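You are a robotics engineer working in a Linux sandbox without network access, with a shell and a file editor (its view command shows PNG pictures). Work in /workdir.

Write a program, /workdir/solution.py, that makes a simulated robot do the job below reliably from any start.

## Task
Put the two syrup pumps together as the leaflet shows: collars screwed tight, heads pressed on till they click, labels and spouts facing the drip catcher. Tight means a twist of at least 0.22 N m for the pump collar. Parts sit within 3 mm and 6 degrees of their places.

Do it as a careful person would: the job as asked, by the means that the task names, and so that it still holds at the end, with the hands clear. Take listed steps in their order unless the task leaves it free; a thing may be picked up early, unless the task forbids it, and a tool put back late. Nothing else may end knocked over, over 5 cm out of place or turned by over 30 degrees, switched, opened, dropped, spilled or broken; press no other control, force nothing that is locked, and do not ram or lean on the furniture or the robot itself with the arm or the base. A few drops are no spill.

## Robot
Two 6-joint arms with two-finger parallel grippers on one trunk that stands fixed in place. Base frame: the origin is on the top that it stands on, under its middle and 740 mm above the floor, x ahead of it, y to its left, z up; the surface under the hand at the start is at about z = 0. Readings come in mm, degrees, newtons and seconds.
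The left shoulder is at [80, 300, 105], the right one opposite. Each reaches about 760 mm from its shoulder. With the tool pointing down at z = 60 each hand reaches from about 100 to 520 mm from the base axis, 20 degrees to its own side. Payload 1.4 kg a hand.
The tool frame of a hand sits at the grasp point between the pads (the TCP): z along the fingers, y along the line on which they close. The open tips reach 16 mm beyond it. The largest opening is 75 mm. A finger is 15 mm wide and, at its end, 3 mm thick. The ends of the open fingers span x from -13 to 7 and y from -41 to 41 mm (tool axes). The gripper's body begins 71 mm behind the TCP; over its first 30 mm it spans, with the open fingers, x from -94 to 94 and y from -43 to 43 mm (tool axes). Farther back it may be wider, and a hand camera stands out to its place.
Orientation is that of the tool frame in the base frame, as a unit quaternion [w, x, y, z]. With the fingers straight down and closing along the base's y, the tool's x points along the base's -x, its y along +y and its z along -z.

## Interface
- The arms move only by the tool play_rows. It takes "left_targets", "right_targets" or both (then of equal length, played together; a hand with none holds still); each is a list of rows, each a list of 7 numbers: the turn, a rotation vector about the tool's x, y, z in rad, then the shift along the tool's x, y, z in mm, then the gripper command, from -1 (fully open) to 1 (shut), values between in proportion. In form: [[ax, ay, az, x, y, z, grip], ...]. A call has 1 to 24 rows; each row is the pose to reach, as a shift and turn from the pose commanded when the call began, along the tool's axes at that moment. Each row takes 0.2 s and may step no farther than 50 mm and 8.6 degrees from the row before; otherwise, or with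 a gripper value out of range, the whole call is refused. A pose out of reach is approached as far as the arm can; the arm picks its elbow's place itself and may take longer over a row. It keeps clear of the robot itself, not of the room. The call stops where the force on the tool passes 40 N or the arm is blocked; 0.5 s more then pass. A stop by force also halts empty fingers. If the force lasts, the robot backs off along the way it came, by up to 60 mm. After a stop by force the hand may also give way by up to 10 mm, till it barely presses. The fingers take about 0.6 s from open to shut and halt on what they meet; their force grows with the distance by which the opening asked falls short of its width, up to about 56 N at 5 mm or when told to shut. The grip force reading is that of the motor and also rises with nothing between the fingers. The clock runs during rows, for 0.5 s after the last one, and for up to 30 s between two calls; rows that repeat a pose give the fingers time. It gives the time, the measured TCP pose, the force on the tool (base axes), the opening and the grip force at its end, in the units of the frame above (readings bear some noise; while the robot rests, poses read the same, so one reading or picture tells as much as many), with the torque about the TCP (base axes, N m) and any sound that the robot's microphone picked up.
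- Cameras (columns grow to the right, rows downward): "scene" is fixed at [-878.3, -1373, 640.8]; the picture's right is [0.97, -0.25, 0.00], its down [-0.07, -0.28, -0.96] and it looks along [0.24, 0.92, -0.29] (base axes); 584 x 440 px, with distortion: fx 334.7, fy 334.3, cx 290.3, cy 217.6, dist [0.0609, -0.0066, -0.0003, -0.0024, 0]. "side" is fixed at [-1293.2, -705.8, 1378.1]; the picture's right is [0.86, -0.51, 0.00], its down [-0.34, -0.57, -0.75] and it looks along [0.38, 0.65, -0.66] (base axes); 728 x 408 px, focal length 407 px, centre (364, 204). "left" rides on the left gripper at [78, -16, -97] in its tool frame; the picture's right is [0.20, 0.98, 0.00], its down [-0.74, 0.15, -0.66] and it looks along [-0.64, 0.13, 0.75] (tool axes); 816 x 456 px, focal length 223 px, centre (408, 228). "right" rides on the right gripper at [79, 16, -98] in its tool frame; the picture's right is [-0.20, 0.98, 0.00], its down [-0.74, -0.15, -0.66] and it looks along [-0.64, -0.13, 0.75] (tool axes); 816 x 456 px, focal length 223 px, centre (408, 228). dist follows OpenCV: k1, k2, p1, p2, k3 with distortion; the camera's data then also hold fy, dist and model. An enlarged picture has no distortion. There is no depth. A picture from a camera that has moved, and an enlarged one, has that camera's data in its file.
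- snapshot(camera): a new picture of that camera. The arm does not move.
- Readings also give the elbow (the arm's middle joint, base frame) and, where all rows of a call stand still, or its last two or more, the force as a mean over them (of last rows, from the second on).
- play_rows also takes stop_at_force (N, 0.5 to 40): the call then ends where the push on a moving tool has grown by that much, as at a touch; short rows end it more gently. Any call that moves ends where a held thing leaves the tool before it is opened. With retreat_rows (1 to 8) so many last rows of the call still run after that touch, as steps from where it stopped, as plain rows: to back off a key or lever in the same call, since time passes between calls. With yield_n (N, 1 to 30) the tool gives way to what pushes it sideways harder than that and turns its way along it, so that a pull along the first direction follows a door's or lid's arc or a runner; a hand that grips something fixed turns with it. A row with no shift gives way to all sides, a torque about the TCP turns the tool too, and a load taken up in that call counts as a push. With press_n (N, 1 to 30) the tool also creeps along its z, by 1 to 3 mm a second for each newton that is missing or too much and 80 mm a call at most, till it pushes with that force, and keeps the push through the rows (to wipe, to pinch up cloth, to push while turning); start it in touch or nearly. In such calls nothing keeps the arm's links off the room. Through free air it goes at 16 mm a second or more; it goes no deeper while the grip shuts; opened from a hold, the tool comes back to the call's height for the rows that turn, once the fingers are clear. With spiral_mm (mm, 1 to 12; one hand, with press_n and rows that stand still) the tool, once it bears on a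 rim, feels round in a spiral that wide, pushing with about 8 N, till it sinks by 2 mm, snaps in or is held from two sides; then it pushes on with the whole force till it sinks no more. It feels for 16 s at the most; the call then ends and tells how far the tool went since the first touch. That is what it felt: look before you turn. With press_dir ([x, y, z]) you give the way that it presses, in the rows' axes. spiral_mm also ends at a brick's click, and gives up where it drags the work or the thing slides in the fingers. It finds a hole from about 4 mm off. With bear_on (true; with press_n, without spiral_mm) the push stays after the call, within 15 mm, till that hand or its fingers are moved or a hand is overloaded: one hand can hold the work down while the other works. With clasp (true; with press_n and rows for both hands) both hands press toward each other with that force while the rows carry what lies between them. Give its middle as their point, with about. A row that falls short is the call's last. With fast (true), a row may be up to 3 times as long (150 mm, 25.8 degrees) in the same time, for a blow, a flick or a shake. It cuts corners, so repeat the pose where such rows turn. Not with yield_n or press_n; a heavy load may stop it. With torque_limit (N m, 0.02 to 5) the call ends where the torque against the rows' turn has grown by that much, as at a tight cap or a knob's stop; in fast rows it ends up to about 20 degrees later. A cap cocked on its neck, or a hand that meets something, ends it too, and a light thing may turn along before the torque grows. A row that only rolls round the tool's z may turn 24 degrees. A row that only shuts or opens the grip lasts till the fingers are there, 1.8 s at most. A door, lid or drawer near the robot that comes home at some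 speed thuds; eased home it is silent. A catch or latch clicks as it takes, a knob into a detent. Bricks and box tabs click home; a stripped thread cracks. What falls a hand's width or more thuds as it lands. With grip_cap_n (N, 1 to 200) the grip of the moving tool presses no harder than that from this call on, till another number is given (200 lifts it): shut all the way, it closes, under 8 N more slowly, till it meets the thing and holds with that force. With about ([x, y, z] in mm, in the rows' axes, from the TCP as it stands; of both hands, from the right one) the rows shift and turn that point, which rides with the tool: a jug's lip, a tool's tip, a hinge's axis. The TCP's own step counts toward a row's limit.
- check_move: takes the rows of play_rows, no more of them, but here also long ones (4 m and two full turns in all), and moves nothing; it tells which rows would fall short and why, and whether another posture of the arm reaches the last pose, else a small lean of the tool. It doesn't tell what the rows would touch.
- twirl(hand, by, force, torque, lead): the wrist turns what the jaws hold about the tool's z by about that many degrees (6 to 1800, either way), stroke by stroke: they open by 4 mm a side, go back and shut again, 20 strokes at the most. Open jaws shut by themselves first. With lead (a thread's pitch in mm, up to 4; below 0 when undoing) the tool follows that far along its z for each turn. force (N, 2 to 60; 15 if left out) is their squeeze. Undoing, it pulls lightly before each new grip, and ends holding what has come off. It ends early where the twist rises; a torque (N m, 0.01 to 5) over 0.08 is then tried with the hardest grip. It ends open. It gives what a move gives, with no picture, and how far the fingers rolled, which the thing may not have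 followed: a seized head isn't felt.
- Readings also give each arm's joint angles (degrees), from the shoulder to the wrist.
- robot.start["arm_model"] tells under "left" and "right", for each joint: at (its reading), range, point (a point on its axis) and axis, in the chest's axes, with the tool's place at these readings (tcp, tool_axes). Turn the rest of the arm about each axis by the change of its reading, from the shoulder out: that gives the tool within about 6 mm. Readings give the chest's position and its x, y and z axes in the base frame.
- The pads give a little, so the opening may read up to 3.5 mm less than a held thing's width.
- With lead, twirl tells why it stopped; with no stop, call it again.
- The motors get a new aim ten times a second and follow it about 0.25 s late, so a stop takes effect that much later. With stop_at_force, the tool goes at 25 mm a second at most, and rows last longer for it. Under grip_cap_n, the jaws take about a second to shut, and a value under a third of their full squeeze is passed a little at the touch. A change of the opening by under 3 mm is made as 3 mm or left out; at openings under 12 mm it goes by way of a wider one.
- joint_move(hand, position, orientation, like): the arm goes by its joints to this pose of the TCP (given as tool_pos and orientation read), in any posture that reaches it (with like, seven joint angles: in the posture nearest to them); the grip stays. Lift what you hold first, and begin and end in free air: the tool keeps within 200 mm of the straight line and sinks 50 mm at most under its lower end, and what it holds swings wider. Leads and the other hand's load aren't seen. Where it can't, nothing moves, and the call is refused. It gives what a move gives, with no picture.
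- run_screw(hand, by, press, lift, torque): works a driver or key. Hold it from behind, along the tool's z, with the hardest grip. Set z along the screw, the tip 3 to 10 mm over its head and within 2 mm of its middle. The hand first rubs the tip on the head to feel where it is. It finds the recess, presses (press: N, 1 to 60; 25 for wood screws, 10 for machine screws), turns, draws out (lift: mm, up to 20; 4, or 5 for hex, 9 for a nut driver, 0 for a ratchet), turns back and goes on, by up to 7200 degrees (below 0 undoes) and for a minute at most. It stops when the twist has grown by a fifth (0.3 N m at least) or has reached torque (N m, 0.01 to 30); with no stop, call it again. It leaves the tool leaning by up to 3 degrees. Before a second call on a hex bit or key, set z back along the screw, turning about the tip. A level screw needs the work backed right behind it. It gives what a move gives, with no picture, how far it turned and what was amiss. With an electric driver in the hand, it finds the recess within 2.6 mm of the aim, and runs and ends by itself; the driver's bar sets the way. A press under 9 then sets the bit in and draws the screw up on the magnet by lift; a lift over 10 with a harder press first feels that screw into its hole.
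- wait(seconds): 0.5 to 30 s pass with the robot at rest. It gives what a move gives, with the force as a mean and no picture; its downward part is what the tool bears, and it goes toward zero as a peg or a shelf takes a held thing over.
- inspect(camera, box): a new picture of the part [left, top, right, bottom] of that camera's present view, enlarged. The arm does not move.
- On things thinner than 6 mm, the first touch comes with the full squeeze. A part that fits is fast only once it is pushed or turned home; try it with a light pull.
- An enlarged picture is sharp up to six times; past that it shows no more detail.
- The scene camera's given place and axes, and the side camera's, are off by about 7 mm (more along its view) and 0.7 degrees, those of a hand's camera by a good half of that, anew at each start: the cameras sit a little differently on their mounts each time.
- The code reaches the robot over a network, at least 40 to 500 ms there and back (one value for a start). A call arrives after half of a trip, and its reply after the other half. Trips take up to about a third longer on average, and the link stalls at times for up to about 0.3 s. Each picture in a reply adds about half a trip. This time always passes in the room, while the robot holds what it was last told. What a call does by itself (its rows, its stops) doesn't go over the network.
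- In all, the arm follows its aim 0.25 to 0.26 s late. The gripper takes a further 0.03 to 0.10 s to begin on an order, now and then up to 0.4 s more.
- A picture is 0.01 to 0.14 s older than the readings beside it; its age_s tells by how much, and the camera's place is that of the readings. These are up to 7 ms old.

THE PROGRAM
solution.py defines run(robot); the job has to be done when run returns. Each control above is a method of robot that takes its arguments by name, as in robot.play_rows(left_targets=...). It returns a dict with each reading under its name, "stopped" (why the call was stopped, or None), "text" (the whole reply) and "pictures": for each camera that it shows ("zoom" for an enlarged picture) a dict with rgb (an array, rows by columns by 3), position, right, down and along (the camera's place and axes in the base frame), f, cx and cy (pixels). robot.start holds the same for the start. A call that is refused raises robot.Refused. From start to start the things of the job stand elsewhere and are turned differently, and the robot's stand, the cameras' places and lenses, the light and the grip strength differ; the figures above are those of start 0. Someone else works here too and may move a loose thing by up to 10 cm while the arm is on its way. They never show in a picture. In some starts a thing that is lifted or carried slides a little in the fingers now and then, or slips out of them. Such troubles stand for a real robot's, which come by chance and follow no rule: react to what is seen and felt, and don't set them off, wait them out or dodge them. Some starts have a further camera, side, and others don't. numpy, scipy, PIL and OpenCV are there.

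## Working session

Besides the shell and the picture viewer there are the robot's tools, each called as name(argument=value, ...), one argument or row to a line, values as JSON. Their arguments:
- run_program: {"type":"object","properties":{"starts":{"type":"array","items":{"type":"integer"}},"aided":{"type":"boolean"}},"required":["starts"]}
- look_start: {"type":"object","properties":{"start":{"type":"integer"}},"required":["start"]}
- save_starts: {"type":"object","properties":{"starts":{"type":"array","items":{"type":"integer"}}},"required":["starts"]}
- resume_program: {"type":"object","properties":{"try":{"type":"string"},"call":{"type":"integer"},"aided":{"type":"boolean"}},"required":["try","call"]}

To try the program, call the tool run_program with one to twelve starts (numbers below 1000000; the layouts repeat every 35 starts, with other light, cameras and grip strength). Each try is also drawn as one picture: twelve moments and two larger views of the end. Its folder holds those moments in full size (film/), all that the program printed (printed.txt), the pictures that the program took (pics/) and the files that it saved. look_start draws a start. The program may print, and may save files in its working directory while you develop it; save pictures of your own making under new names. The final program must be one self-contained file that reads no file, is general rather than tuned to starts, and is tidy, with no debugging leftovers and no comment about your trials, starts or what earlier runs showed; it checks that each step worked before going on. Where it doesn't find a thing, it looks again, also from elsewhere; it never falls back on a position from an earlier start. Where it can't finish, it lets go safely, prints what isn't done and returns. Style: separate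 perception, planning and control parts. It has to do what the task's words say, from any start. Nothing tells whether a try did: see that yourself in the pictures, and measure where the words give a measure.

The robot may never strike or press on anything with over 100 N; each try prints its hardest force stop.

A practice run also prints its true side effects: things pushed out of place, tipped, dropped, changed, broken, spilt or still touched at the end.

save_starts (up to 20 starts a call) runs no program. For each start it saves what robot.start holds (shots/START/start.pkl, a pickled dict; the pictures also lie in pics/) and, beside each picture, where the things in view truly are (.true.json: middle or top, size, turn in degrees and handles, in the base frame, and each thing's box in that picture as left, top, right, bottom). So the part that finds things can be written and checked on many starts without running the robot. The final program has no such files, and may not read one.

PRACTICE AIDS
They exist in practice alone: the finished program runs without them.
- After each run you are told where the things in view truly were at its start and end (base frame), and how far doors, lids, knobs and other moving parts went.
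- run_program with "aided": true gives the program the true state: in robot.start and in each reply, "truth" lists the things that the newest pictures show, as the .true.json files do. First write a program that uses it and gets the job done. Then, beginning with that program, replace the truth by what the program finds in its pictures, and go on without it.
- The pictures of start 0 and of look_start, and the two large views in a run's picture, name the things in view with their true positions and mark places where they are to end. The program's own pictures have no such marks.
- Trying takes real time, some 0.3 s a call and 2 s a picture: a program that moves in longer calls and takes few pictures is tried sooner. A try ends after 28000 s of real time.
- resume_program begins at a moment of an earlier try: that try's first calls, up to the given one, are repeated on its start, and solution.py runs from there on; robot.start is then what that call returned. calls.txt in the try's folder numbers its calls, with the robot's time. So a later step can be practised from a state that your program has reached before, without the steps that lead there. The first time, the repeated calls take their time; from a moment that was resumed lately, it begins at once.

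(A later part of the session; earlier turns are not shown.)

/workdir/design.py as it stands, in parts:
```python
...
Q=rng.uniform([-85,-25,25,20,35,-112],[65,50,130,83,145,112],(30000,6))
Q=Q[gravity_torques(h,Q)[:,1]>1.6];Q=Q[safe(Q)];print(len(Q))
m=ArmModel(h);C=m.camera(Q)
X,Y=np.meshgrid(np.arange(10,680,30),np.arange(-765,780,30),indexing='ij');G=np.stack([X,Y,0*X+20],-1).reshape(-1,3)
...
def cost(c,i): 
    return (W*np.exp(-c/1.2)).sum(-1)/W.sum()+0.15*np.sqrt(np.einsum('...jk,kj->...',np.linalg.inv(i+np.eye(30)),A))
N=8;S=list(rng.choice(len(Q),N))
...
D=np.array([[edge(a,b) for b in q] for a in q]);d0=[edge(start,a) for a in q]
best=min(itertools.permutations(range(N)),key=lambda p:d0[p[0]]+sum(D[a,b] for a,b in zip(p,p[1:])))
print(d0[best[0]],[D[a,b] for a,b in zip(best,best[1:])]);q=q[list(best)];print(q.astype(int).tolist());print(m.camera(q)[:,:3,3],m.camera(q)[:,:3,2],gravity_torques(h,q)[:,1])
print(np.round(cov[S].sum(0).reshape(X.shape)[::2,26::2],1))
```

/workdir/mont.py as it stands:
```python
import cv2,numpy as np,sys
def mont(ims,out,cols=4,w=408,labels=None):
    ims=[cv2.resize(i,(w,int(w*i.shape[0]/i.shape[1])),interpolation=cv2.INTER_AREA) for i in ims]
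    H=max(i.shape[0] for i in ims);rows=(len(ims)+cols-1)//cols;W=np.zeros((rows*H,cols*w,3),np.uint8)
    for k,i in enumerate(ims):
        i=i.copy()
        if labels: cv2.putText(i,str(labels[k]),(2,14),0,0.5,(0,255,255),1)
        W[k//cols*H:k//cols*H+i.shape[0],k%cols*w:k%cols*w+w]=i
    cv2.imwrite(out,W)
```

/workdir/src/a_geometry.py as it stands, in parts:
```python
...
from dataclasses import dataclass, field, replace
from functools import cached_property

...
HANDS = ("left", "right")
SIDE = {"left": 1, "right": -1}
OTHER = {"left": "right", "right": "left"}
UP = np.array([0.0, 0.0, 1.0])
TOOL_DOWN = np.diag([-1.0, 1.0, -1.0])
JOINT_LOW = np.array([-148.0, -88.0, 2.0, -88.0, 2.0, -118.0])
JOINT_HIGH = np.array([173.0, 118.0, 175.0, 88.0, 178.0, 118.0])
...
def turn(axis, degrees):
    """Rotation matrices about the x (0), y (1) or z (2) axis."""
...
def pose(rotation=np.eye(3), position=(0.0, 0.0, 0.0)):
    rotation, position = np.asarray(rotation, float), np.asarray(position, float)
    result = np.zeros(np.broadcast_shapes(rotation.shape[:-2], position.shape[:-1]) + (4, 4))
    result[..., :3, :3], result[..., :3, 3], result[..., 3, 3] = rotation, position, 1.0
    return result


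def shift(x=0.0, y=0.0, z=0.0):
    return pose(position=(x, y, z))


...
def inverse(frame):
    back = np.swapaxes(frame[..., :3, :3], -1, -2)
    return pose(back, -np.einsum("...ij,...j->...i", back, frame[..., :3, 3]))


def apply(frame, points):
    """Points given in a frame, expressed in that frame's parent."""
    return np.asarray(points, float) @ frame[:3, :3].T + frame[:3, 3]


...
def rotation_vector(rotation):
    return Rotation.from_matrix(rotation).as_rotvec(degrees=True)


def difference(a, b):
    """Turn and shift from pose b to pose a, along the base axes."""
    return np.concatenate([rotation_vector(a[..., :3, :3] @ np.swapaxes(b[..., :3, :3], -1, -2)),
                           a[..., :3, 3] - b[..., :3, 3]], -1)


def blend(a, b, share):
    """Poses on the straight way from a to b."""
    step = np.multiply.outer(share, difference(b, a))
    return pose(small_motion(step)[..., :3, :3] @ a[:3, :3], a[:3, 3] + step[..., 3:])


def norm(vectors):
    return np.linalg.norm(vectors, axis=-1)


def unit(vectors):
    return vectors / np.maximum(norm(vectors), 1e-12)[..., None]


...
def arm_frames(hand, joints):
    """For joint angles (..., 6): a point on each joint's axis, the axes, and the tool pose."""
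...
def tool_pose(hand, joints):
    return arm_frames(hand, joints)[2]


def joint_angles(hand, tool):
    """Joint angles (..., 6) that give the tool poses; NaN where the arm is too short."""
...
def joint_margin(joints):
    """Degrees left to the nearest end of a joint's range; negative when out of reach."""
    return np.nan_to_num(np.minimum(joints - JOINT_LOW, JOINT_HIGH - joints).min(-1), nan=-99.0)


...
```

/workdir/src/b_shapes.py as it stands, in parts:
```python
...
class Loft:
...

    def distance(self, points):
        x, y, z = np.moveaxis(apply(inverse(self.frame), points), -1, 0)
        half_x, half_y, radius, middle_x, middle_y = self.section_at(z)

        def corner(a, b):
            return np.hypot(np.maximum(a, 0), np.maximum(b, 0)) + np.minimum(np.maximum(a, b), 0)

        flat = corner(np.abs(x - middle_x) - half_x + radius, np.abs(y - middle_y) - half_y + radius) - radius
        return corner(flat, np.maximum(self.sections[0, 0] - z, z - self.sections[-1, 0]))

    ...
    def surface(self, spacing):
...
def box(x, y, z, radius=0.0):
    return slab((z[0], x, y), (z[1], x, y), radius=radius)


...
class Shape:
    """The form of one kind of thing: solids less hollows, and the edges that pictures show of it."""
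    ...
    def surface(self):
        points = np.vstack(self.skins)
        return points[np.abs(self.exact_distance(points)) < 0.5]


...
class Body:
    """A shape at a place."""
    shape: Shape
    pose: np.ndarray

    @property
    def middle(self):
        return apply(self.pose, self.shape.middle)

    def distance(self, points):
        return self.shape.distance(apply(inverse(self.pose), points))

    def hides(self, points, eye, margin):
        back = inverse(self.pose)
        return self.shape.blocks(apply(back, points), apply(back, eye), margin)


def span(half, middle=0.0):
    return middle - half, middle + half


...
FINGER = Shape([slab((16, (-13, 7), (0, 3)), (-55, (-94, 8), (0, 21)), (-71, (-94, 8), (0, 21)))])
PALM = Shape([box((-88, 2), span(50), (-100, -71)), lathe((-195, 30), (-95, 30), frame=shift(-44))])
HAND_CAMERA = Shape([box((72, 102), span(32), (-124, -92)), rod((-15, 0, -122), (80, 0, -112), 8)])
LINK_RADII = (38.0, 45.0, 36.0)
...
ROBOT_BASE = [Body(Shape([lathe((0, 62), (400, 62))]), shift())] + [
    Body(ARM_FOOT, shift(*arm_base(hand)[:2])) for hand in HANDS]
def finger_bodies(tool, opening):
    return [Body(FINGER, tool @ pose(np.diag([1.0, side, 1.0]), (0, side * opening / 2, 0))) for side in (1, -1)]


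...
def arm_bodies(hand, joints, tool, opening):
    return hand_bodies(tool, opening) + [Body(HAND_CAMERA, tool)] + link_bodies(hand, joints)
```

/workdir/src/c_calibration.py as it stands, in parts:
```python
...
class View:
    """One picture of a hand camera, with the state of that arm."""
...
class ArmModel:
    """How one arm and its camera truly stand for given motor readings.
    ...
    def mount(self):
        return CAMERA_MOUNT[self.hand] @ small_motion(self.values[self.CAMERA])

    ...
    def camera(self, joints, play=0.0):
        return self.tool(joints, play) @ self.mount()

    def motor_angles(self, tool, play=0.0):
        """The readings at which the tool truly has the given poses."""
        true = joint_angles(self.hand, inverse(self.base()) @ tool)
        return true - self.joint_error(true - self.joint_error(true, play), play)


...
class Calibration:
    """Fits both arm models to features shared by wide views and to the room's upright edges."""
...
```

```bash
cd /workdir && python3 - <<'E'
s=open('design.py').read()
s=s.replace("m=ArmModel(h);C=m.camera(Q)","m=ArmModel(h);Q=Q[m.camera(Q)[:,2,2]<-0.5];C=m.camera(Q);print(len(Q))").replace("30000,6","45000,6").replace("+0.15*np.sqrt","+0.2*np.sqrt")
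s=s.replace("best=min(itertools.permutations(range(N)),key=lambda p:d0[p[0]]+","best=min(itertools.permutations(range(N)),key=lambda p:d0[p[0]]+d0[p[-1]]+").replace("print(d0[best[0]],","print(d0[best[0]],d0[best[-1]],")
open('design.py','w').write(s)
E
python3 design.py | tail -36; grep -L leaflet shots/*/pics/000_left.true.json | cut -d/ -f2 | tr '\n' ' '
cat > t.py <<'E'
exec(open('dev.py').read())
ims=[cv2.imread(f'shots/{s}/pics/000_scene.png')[120:300,200:500] for s in (4,5,7,8,11,17)]
mont(ims,'pics/a.png',cols=3,w=600)
E
python3 t.py
```

```text
1134
0.26562164749164024 0.8999987178070598
0.25184988662865887 0.8982302537950176
0.2452651263042309 0.8388437999190431
0.24452461116885368 0.8401584603668304
0.24452461116885368 0.8401584603668304
[-0.   -6.82 86.17 75.65 90.    0.  ]
86.0 101.0 [np.float64(24.0), np.float64(1097.0), np.float64(1075.0), np.float64(212.0), np.float64(73.0), np.float64(34.0), np.float64(50.0)]
[[20, -25, 127, 35, 37, 86], [16, -9, 110, 59, 50, 110], [-81, 3, 98, 76, 48, 109], [-6, 23, 29, 79, 112, 111], [-54, -20, 87, 77, 101, -101], [19, -11, 112, 73, 135, -102], [53, -2, 94, 75, 134, -96], [3, -11, 109, 79, 133, -101]]
[[177.33 116.89 343.38]
 [311.16  92.2  344.16]
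 [235.45 620.01 330.73]
 [513.   272.6  474.11]
 [ 67.04 548.14 409.87]
 [322.14 351.91 342.92]
 [322.71 170.65 383.58]
 [292.74 425.38 350.22]] [[ 0.49 -0.39 -0.77]
 [-0.02 -0.04 -1.  ]
 [ 0.05 -0.31 -0.95]
 [ 0.05  0.8  -0.59]
 [ 0.72  0.11 -0.69]
 [ 0.12  0.03 -0.99]
 [ 0.22 -0.19 -0.96]
 [ 0.07  0.03 -1.  ]] [2.29 4.12 5.46 7.24 2.01 3.55 4.83 3.47]
[[3.6 3.5 2.1 2.4 2.9 2.6 2.5 2.5 2.7 2.2 1.  0.8 1.6]
 [4.1 4.  3.6 3.  2.3 1.9 2.5 3.2 3.1 2.6 2.4 2.  0.8]
 [4.2 4.2 3.5 2.9 2.6 2.4 2.3 3.  4.4 3.9 2.6 2.2 2.8]
 [4.4 4.5 3.6 3.4 3.7 2.6 2.4 3.3 3.7 4.  2.8 2.4 2.9]
 [4.4 4.5 3.6 3.4 4.2 4.7 2.7 2.5 4.3 3.6 2.8 3.4 2.9]
 [5.4 4.5 4.5 3.9 5.2 4.7 4.8 3.6 4.3 4.3 3.8 3.4 2.5]
 [5.5 5.1 4.  3.7 4.6 3.6 3.9 4.7 5.1 4.3 3.6 3.3 2.3]
 [4.  3.9 3.7 2.5 2.5 2.5 3.5 4.2 5.  3.7 3.5 3.  2.1]
 [3.5 4.4 3.2 2.7 2.7 2.5 4.8 4.7 4.1 4.  3.1 2.7 1.3]
 [5.2 4.3 3.9 5.1 3.1 5.  4.3 4.2 3.5 3.3 1.7 1.3 1.1]
 [3.5 3.8 3.5 3.5 3.8 4.1 4.  2.9 2.3 2.1 1.8 1.1 0.7]
 [2.6 2.6 2.6 2.6 3.  3.2 2.6 2.  1.8 1.6 1.4 0.8 0.6]]
11 13 14 16 17 4 5 6 7 8 
```

View /workdir/pics/a.png

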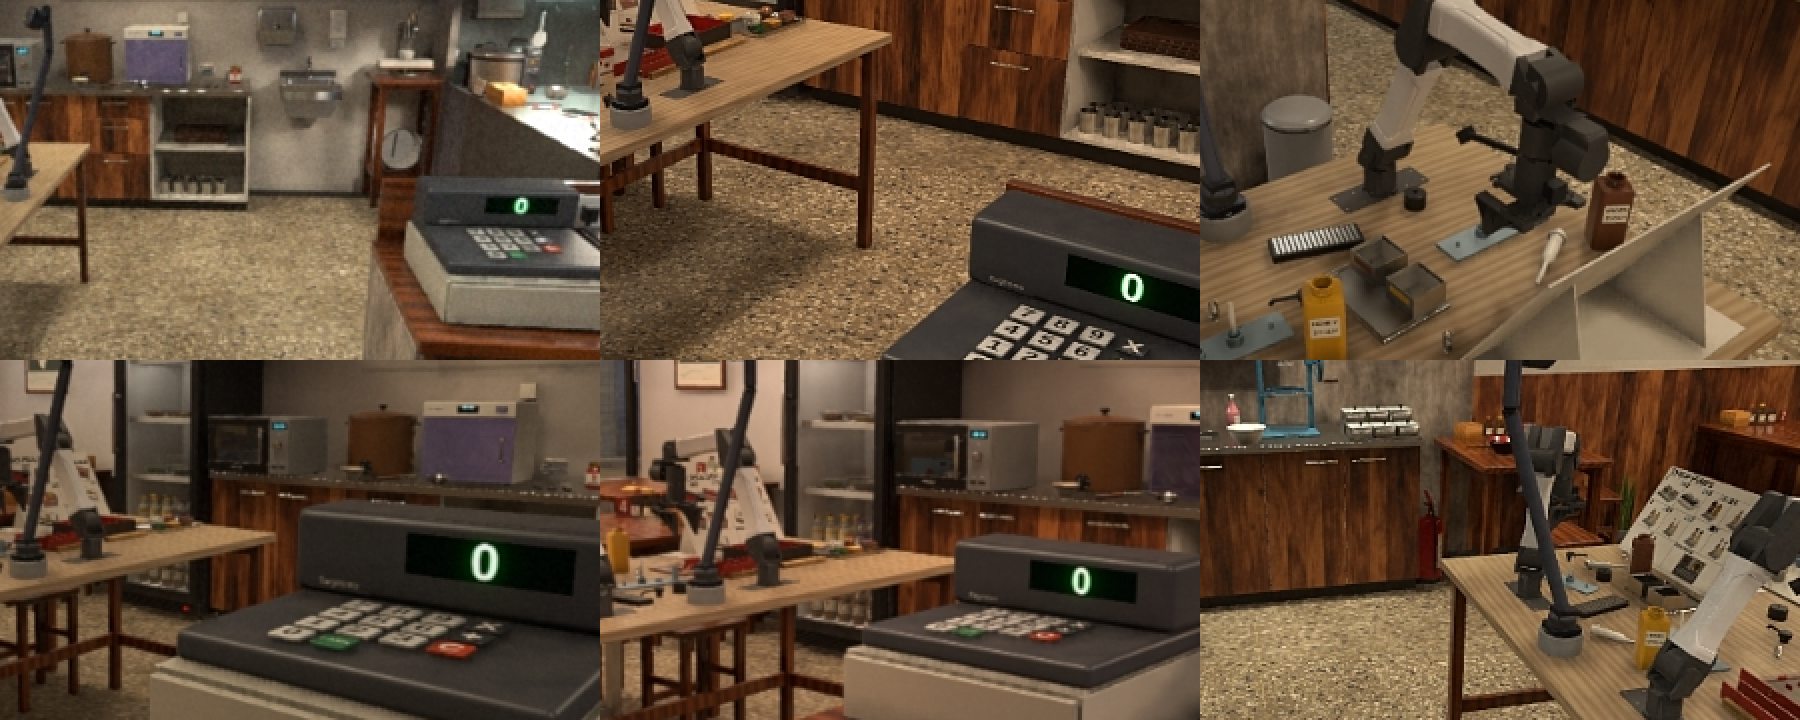

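```bash
cd /workdir && cat > src/g_paths.py <<'E'
# ======================================================================================
# Planning: clearance and paths
# ======================================================================================

CRUISE_HEIGHT, PATH_MARGIN = 155.0, 18.0


@lru_cache(maxsize=None)
def hand_points(opening):
    """Points that cover the hand, in the tool frame, and the room to leave around each."""
    fingers = np.vstack([apply(body.pose, FINGER.solids[0].surface(9.0)) for body in finger_bodies(np.eye(4), opening)])
    tips = np.vstack([apply(body.pose, FINGER.solids[0].surface(4.0)) for body in finger_bodies(np.eye(4), opening)])
    points = np.vstack([tips[tips[:, 2] > -2], fingers[fingers[:, 2] <= -2], PALM.surface[::4], HAND_CAMERA.surface[::6]])
    return points, np.clip(-points[:, 2] / 20 - 1, 0, 5)


@dataclass
class Space:
    """Where one arm may move, with its jaws at some opening and perhaps a load (posed in the tool frame)."""
    model: ArmModel
    obstacles: list
    opening: float
    load: Body = None
    floor: float = 0.0
    keep_level: bool = False

    def postures(self, tools):
        """Joint readings for the tool poses; NaN where the arm can't take them with some reserve."""
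        joints = self.model.motor_angles(tools)
        return np.where((joint_margin(joints) > 1.5)[..., None] & (joints[..., 2:3] > 24), joints, np.nan)

    def _parts(self, joints):
        """The hand with its load, and the links, each as points per posture and the room they need."""
        points, room = hand_points(round(self.opening))
        if self.load:
            carried = apply(self.load.pose, self.load.shape.surface[::3])
            points, room = np.vstack([points, carried]), np.concatenate([room, np.zeros(len(carried))])
        tools, pivots = self.model.tool(joints), arm_frames(self.model.hand, joints)[0]
        links = [(pivots[:, k] + (pivots[:, k + 1] - pivots[:, k]) * share, LINK_RADII[k - 1])
                 for k, shares in ((1, (0.6, 0.8, 1.0)), (2, (0.2, 0.4, 0.6, 0.8)), (3, (0, 0.5, 1))) for share in shares]
        return [(points @ tools[:, :3, :3].transpose(0, 2, 1) + tools[:, None, :3, 3], room),
                (np.stack([link[0] for link in links], 1), np.array([link[1] for link in links]))]

    def survey(self, joints, enough=25.0):
        """For postures (N, 6): the least distance to anything, up to enough, and the lowest height."""
        parts = self._parts(joints)
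        lowest = np.min([(points[..., 2] - room).min(1) for points, room in parts], 0)
        least = np.minimum(lowest - self.floor, enough)
        for points, room in parts:
            low, high = points.min(1) - room.max() - enough, points.max(1) + room.max() + enough
            for body in self.obstacles:
                body_low, body_high = body.bounds
                rows = np.flatnonzero(((low < body_high) & (high > body_low)).all(1))
                reach = (room + enough)[:, None]
                row, column = np.nonzero(((points[rows] > body_low - reach) & (points[rows] < body_high + reach)).all(-1))
                if len(row):
                    np.minimum.at(least, rows[row], body.distance(points[rows[row], column]) - room[column])
        return least, lowest

    def clearance(self, joints, enough=25.0):
        """Least distance to anything for postures of any batch shape; -99 where there is no posture."""
        valid = np.isfinite(joints).all(-1)
        least = np.full(valid.shape, -99.0)
        if valid.any():
            least[valid] = self.survey(joints[valid], enough)[0]
        return least

    def _levelled(self, joints, first_tool):
        """The postures changed so that the load stays as upright as it is at the first tool pose."""
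        tools = self.model.tool(joints)
        leaning = tools[:, :3, :3] @ first_tool[2, :3]
        righting = unit(np.cross(leaning, UP)) * np.arccos(np.clip(leaning[:, 2:], -1, 1))
        fade = np.clip(np.arange(len(joints))[::-1] / 3, 0, 1)[:, None]
        return self.model.motor_angles(pose(Rotation.from_rotvec(righting * fade).as_matrix() @ tools[:, :3, :3],
                                            tools[:, :3, 3]))

    def _through(self, corners):
        legs = [np.linspace(a, b, int((np.abs(b - a) * (1, 1, 1, 0.6, 0.5, 0.4)).max() / 2.2) + 2)[1:]
                for a, b in zip(corners[:-1], corners[1:])]
        path = np.vstack([corners[0], *legs])
        return self._levelled(path, self.model.tool(corners[0])) if self.keep_level else path

    def _passable(self, path, margin, height):
        """Whether a path keeps the margin and the height, as far as its two ends allow."""
        if joint_margin(path[1:-1]).min(initial=9) < 0.5 or np.abs(np.diff(path, axis=0)).max() > 25:
            return False
        least, lowest = self.survey(path)
        travel = np.concatenate([[0], np.cumsum(norm(np.diff(self.model.tool(path)[:, :3, 3], axis=0)))])
        ends = ((0, travel), (-1, travel[-1] - travel))
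        needed = np.min([np.minimum(least[end] - 1 + 0.12 * gone, margin) for end, gone in ends], 0)
        high = np.min([np.minimum(lowest[end] - 30 + 0.6 * gone, height) for end, gone in ends], 0)
        return bool((least >= needed).all() and (lowest >= high).all())

    def route(self, start, goal):
        """Postures that lead clear of everything from start to goal, or None."""
        for margin, height, tries in ((PATH_MARGIN, CRUISE_HEIGHT, 40), (PATH_MARGIN / 2, 0.0, 120)):
            for attempt in range(tries):
                corners = np.array([start, goal]) if attempt == 0 else self._detour(start, goal, attempt)
                path = self._through(corners)
                if self._passable(path, margin, height):
                    return path
        return None

    @staticmethod
    def _detour(start, goal, attempt):
        """Corners of a way that rises between start and goal, wilder with each attempt."""
        vias = start + (goal - start) * np.sort(RANDOM.uniform(0, 0.3, (2, 1)) + [[0], [0.7]], 0)
        vias[:, 1] -= min(6 * attempt, RANDOM.uniform(15, 50))
        vias += RANDOM.normal(size=(2, 6)) * min(max(attempt - 5, 0) * 0.7, 18) * (0.6, 0.5, 1, 1, 0.7, 1)
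        return np.vstack([start, np.clip(vias, JOINT_LOW + (4, 4, 25, 4, 20, 4), JOINT_HIGH - (4, 4, 4, 4, 20, 4)), goal])
E
cat > src/k_arm.py <<'E'
# ======================================================================================
# Control: moving an arm and taking pictures
# ======================================================================================


class Setback(Exception):
    """A step didn't go as planned; the text says how."""


class Arm:
    """One arm: its latest readings, and motions given as true poses of the tool."""

    def __init__(self, robot, model):
        self.robot, self.model, self.hand = robot, model, model.hand
        self.grip, self.play, self.joints = -1.0, 0.0, None
        self.read(robot.start)

    def read(self, reply, passed=()):
        w, x, y, z = reply[f"{self.hand}_orientation"]
        self.reading = pose(Rotation.from_quat([x, y, z, w]).as_matrix(), reply[f"{self.hand}_tool_pos"])
        before, self.joints = self.joints, joint_angles(self.hand, self.reading)
        if not np.isfinite(self.joints).all():
            self.joints = np.delete(reply[f"{self.hand}_joint angles"], 2)
        if before is not None:
            for swing in np.diff([before[0], *passed, self.joints[0]]):
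                self.play = float(np.clip(self.play - swing / 0.12, -1, 1))
        self.opening, self.force = reply[f"{self.hand}_opening"], np.array(reply[f"{self.hand}_wrist_force"])
        self.torque, self.reply = np.array(reply[f"{self.hand}_wrist_torque"]), reply

    @property
    def tool(self):
        return self.model.tool(self.joints, self.play)

    def bodies(self):
        return arm_bodies(self.hand, self.joints, self.tool, self.opening)

    def _call(self, readings, **options):
        """Plays one call toward tool poses as the motors read them; returns why it stopped, if it did."""
        steps = inverse(self.reading) @ readings
        rows = np.column_stack([np.radians(rotation_vector(steps[:, :3, :3])), steps[:, :3, 3],
                                np.full(len(steps), self.grip)])
        reply = self.robot.play_rows(**{f"{self.hand}_targets": rows.tolist()}, **options)
        swings = joint_angles(self.hand, readings)[:, 0]
        self.read(reply, [] if reply["stopped"] else swings[np.abs(swings - swings[-1]) > 0.5])
        return reply["stopped"]

    def follow(self, path, step=36.0, **options):
        """Moves through postures in rows of at most step mm; returns why it stopped, if it did."""
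        ahead = tool_pose(self.hand, np.asarray(path))
        while True:
            poses = np.concatenate([self.reading[None], ahead])
            gaps = difference(poses[1:], poses[:-1])
            effort = np.concatenate([[0], np.cumsum(np.maximum(norm(gaps[:, :3]) / 7.8, norm(gaps[:, 3:]) / step) + 1e-6)])
            marks = np.linspace(0, effort[-1], int(effort[-1]) + 2)[1:]
            index = np.clip(np.searchsorted(effort, marks[:23]) - 1, 0, len(gaps) - 1)
            rows = [blend(poses[k], poses[k + 1], (mark - effort[k]) / (effort[k + 1] - effort[k]))
                    for k, mark in zip(index, marks)]
            stopped = self._call(np.array(rows + rows[-1:]), **options)
            if stopped or len(marks) <= 23:
                return stopped
            ahead = ahead[index[-1]:]

    def line(self, tool, step=20.0, **options):
        """Moves the tool straight to a pose; returns why it stopped, if it did."""
        path = self.model.motor_angles(blend(self.tool, tool, np.linspace(0, 1, 7)[1:]), self.play)
        if not np.isfinite(path).all():
            raise Setback(f"the {self.hand} arm can't reach the pose")
        return self.follow(path, step, **options)

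    def view(self, box=None):
        """A picture of the hand camera: the whole of it, or a box enlarged."""
        if box is None:
            picture = self.robot.snapshot(camera=self.hand)["pictures"][self.hand]
        else:
            picture = self.robot.inspect(camera=self.hand, box=[int(side) for side in box])["pictures"]["zoom"]
        axes = np.column_stack([picture["right"], picture["down"], picture["along"]])
        camera = pose(Rotation.from_matrix(axes).as_matrix(), picture["position"])
        joints = joint_angles(self.hand, camera @ inverse(CAMERA_MOUNT[self.hand]))
        return View(self.hand, np.ascontiguousarray(picture["rgb"], np.uint8), picture["f"],
                    np.array([picture["cx"], picture["cy"]]) - 0.5, joints, self.play, self.opening,
                    self.model.camera(joints, self.play), self.model.mount())
E
python3 - <<'E'
s=open('src/a_geometry.py').read()
s=s.replace("from functools import cached_property","from functools import cached_property, lru_cache");open('src/a_geometry.py','w').write(s)
s=open('src/b_shapes.py').read()
s=s.replace('''    def distance(self, points):
        return self.shape.distance(apply(inverse(self.pose), points))
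''','''    @property
    def bounds(self):
        reach = np.abs(self.pose[:3, :3]) @ (self.shape.high - self.shape.low) / 2
        return self.middle - reach, self.middle + reach

    def distance(self, points):
        return self.shape.distance(apply(inverse(self.pose), points))
''')
open('src/b_shapes.py','w').write(s)
E
cat > devlog.py <<'E'

# ---------------------------------------------------------------- dev only
import pickle as _pk, time as _tm, traceback as _tb
class Logged:
    def __init__(s,robot):
        s._r=robot;s.start=robot.start;s.Refused=robot.Refused;s.log=[];s.n=0;s._rec('start',{},robot.start)
    def _rec(s,name,kw,r):
        d={k:v for k,v in r.items() if k!='pictures'};d['pictures']={}
        for c,p in r.get('pictures',{}).items():
            d['pictures'][c]={k:v for k,v in p.items() if k!='rgb'}
            cv2.imwrite(f'im{s.n:04d}{c}.png',p['rgb'][...,::-1])
        s.log.append((s.n,name,kw,d));s.n+=1
    def __getattr__(s,name):
        def call(**kw):
            r=getattr(s._r,name)(**kw);s._rec(name,kw,r);return r
        return call
    def save(s): _pk.dump(s.log,open('log.pkl','wb'))
np.set_printoptions(precision=1,suppress=True,linewidth=170)
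E
cat > exp2.py <<'E'
SURVEY=np.array([[20,-25,127,35,37,86],[16,-9,110,59,50,110],[-6,23,29,79,112,111],[-81,3,98,76,48,109],[-54,-20,87,77,101,-101],[3,-11,109,79,133,-101],[53,-2,94,75,134,-96],[19,-11,112,73,135,-102]],float)
PARK=np.array([-50,-35,70,60,90,0.])
def run(robot):
    R=Logged(robot);cal=Calibration();arms={h:Arm(R,cal.models[h]) for h in HANDS};out=[]
    unknown=Body(Shape([box((420,900),span(900),(0,285))]),shift())
    try:
        for h,a in arms.items(): a.line(pose(turn(1,-25)@TOOL_DOWN,(340,300*SIDE[h],235)),30)
        for h,a in arms.items():
            for k,q in enumerate([*SURVEY,PARK]):
                sp=Space(a.model,[unknown]+ROBOT_BASE+arms[OTHER[h]].bodies(),75,floor=155)
                t=_tm.time();p=sp.route(a.joints,q)
                if p is None: print('no route',h,k);continue
                st=a.follow(p,45);print(h,k,len(p),'%.1fs'%(_tm.time()-t),st,a.joints-q)
                if k<len(SURVEY):
                    v=a.view();out.append((R.n-1,h,v.focal,v.centre,v.joints,v.play,arms[OTHER[h]].joints))
    finally:
        R.save();_pk.dump(out,open('survey.pkl','wb'))
E
cat > build.sh <<'E'
#!/bin/bash
# usage: build.sh [extra files]
cd /workdir; python3 - "$@" <<'P'
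import glob,sys
s='\n\n'.join(open(f).read() for f in sorted(glob.glob('src/[a-z]_*.py')))
for f in sys.argv[1:]: s+='\n'+open(f).read()
open('solution.py','w').write(s);compile(s,'solution.py','exec')
P
E
chmod +x build.sh; ./build.sh devlog.py exp2.py; cat > t.py <<'E'
exec(open('dev.py').read());exec(open('exp2.py').read())
unknown=Body(Shape([box((420,900),span(900),(0,285))]),shift())
for h in HANDS:
  m=ArmModel(h);o=OTHER[h];q0=m.motor_angles(pose(turn(1,-25)@TOOL_DOWN,(340,300*SIDE[h],235)));qo=q0 if h=='left' else PARK
  sp=Space(m,[unknown]+ROBOT_BASE+arm_bodies(o,qo,tool_pose(o,qo),75),75,floor=155)
  for q in [*SURVEY,PARK]:
    t=time.time();p=sp.route(q0,q);print(None if p is None else (len(p),sp.clearance(p).min().round()),sp.clearance(q[None]),'%.2f'%(time.time()-t),end=' | ');q0=q
  print(tool_pose(h,PARK)[:3,3],len(hand_points(75)[0]))
E
python3 t.py
```

```text
(20, np.float64(25.0)) [24.75] 0.08 | (9, np.float64(24.0)) [25.] 0.01 | (47, np.float64(25.0)) [25.] 0.02 | (37, np.float64(21.0)) [23.59] 0.02 | (40, np.float64(24.0)) [25.] 0.01 | (27, np.float64(25.0)) [25.] 0.01 | (26, np.float64(25.0)) [25.] 0.01 | (19, np.float64(25.0)) [25.] 0.01 | (33, np.float64(25.0)) [25.] 0.01 | [185.67 449.76 491.59] 1024
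(20, np.float64(25.0)) [24.75] 0.01 | (9, np.float64(24.0)) [25.] 0.01 | (50, np.float64(25.0)) [25.] 0.02 | (36, np.float64(21.0)) [23.59] 0.02 | (40, np.float64(24.0)) [25.] 0.01 | (27, np.float64(25.0)) [25.] 0.01 | (26, np.float64(25.0)) [25.] 0.01 | (18, np.float64(25.0)) [25.] 0.01 | (33, np.float64(25.0)) [25.] 0.01 | [ 185.67 -449.76  491.59] 1024
```

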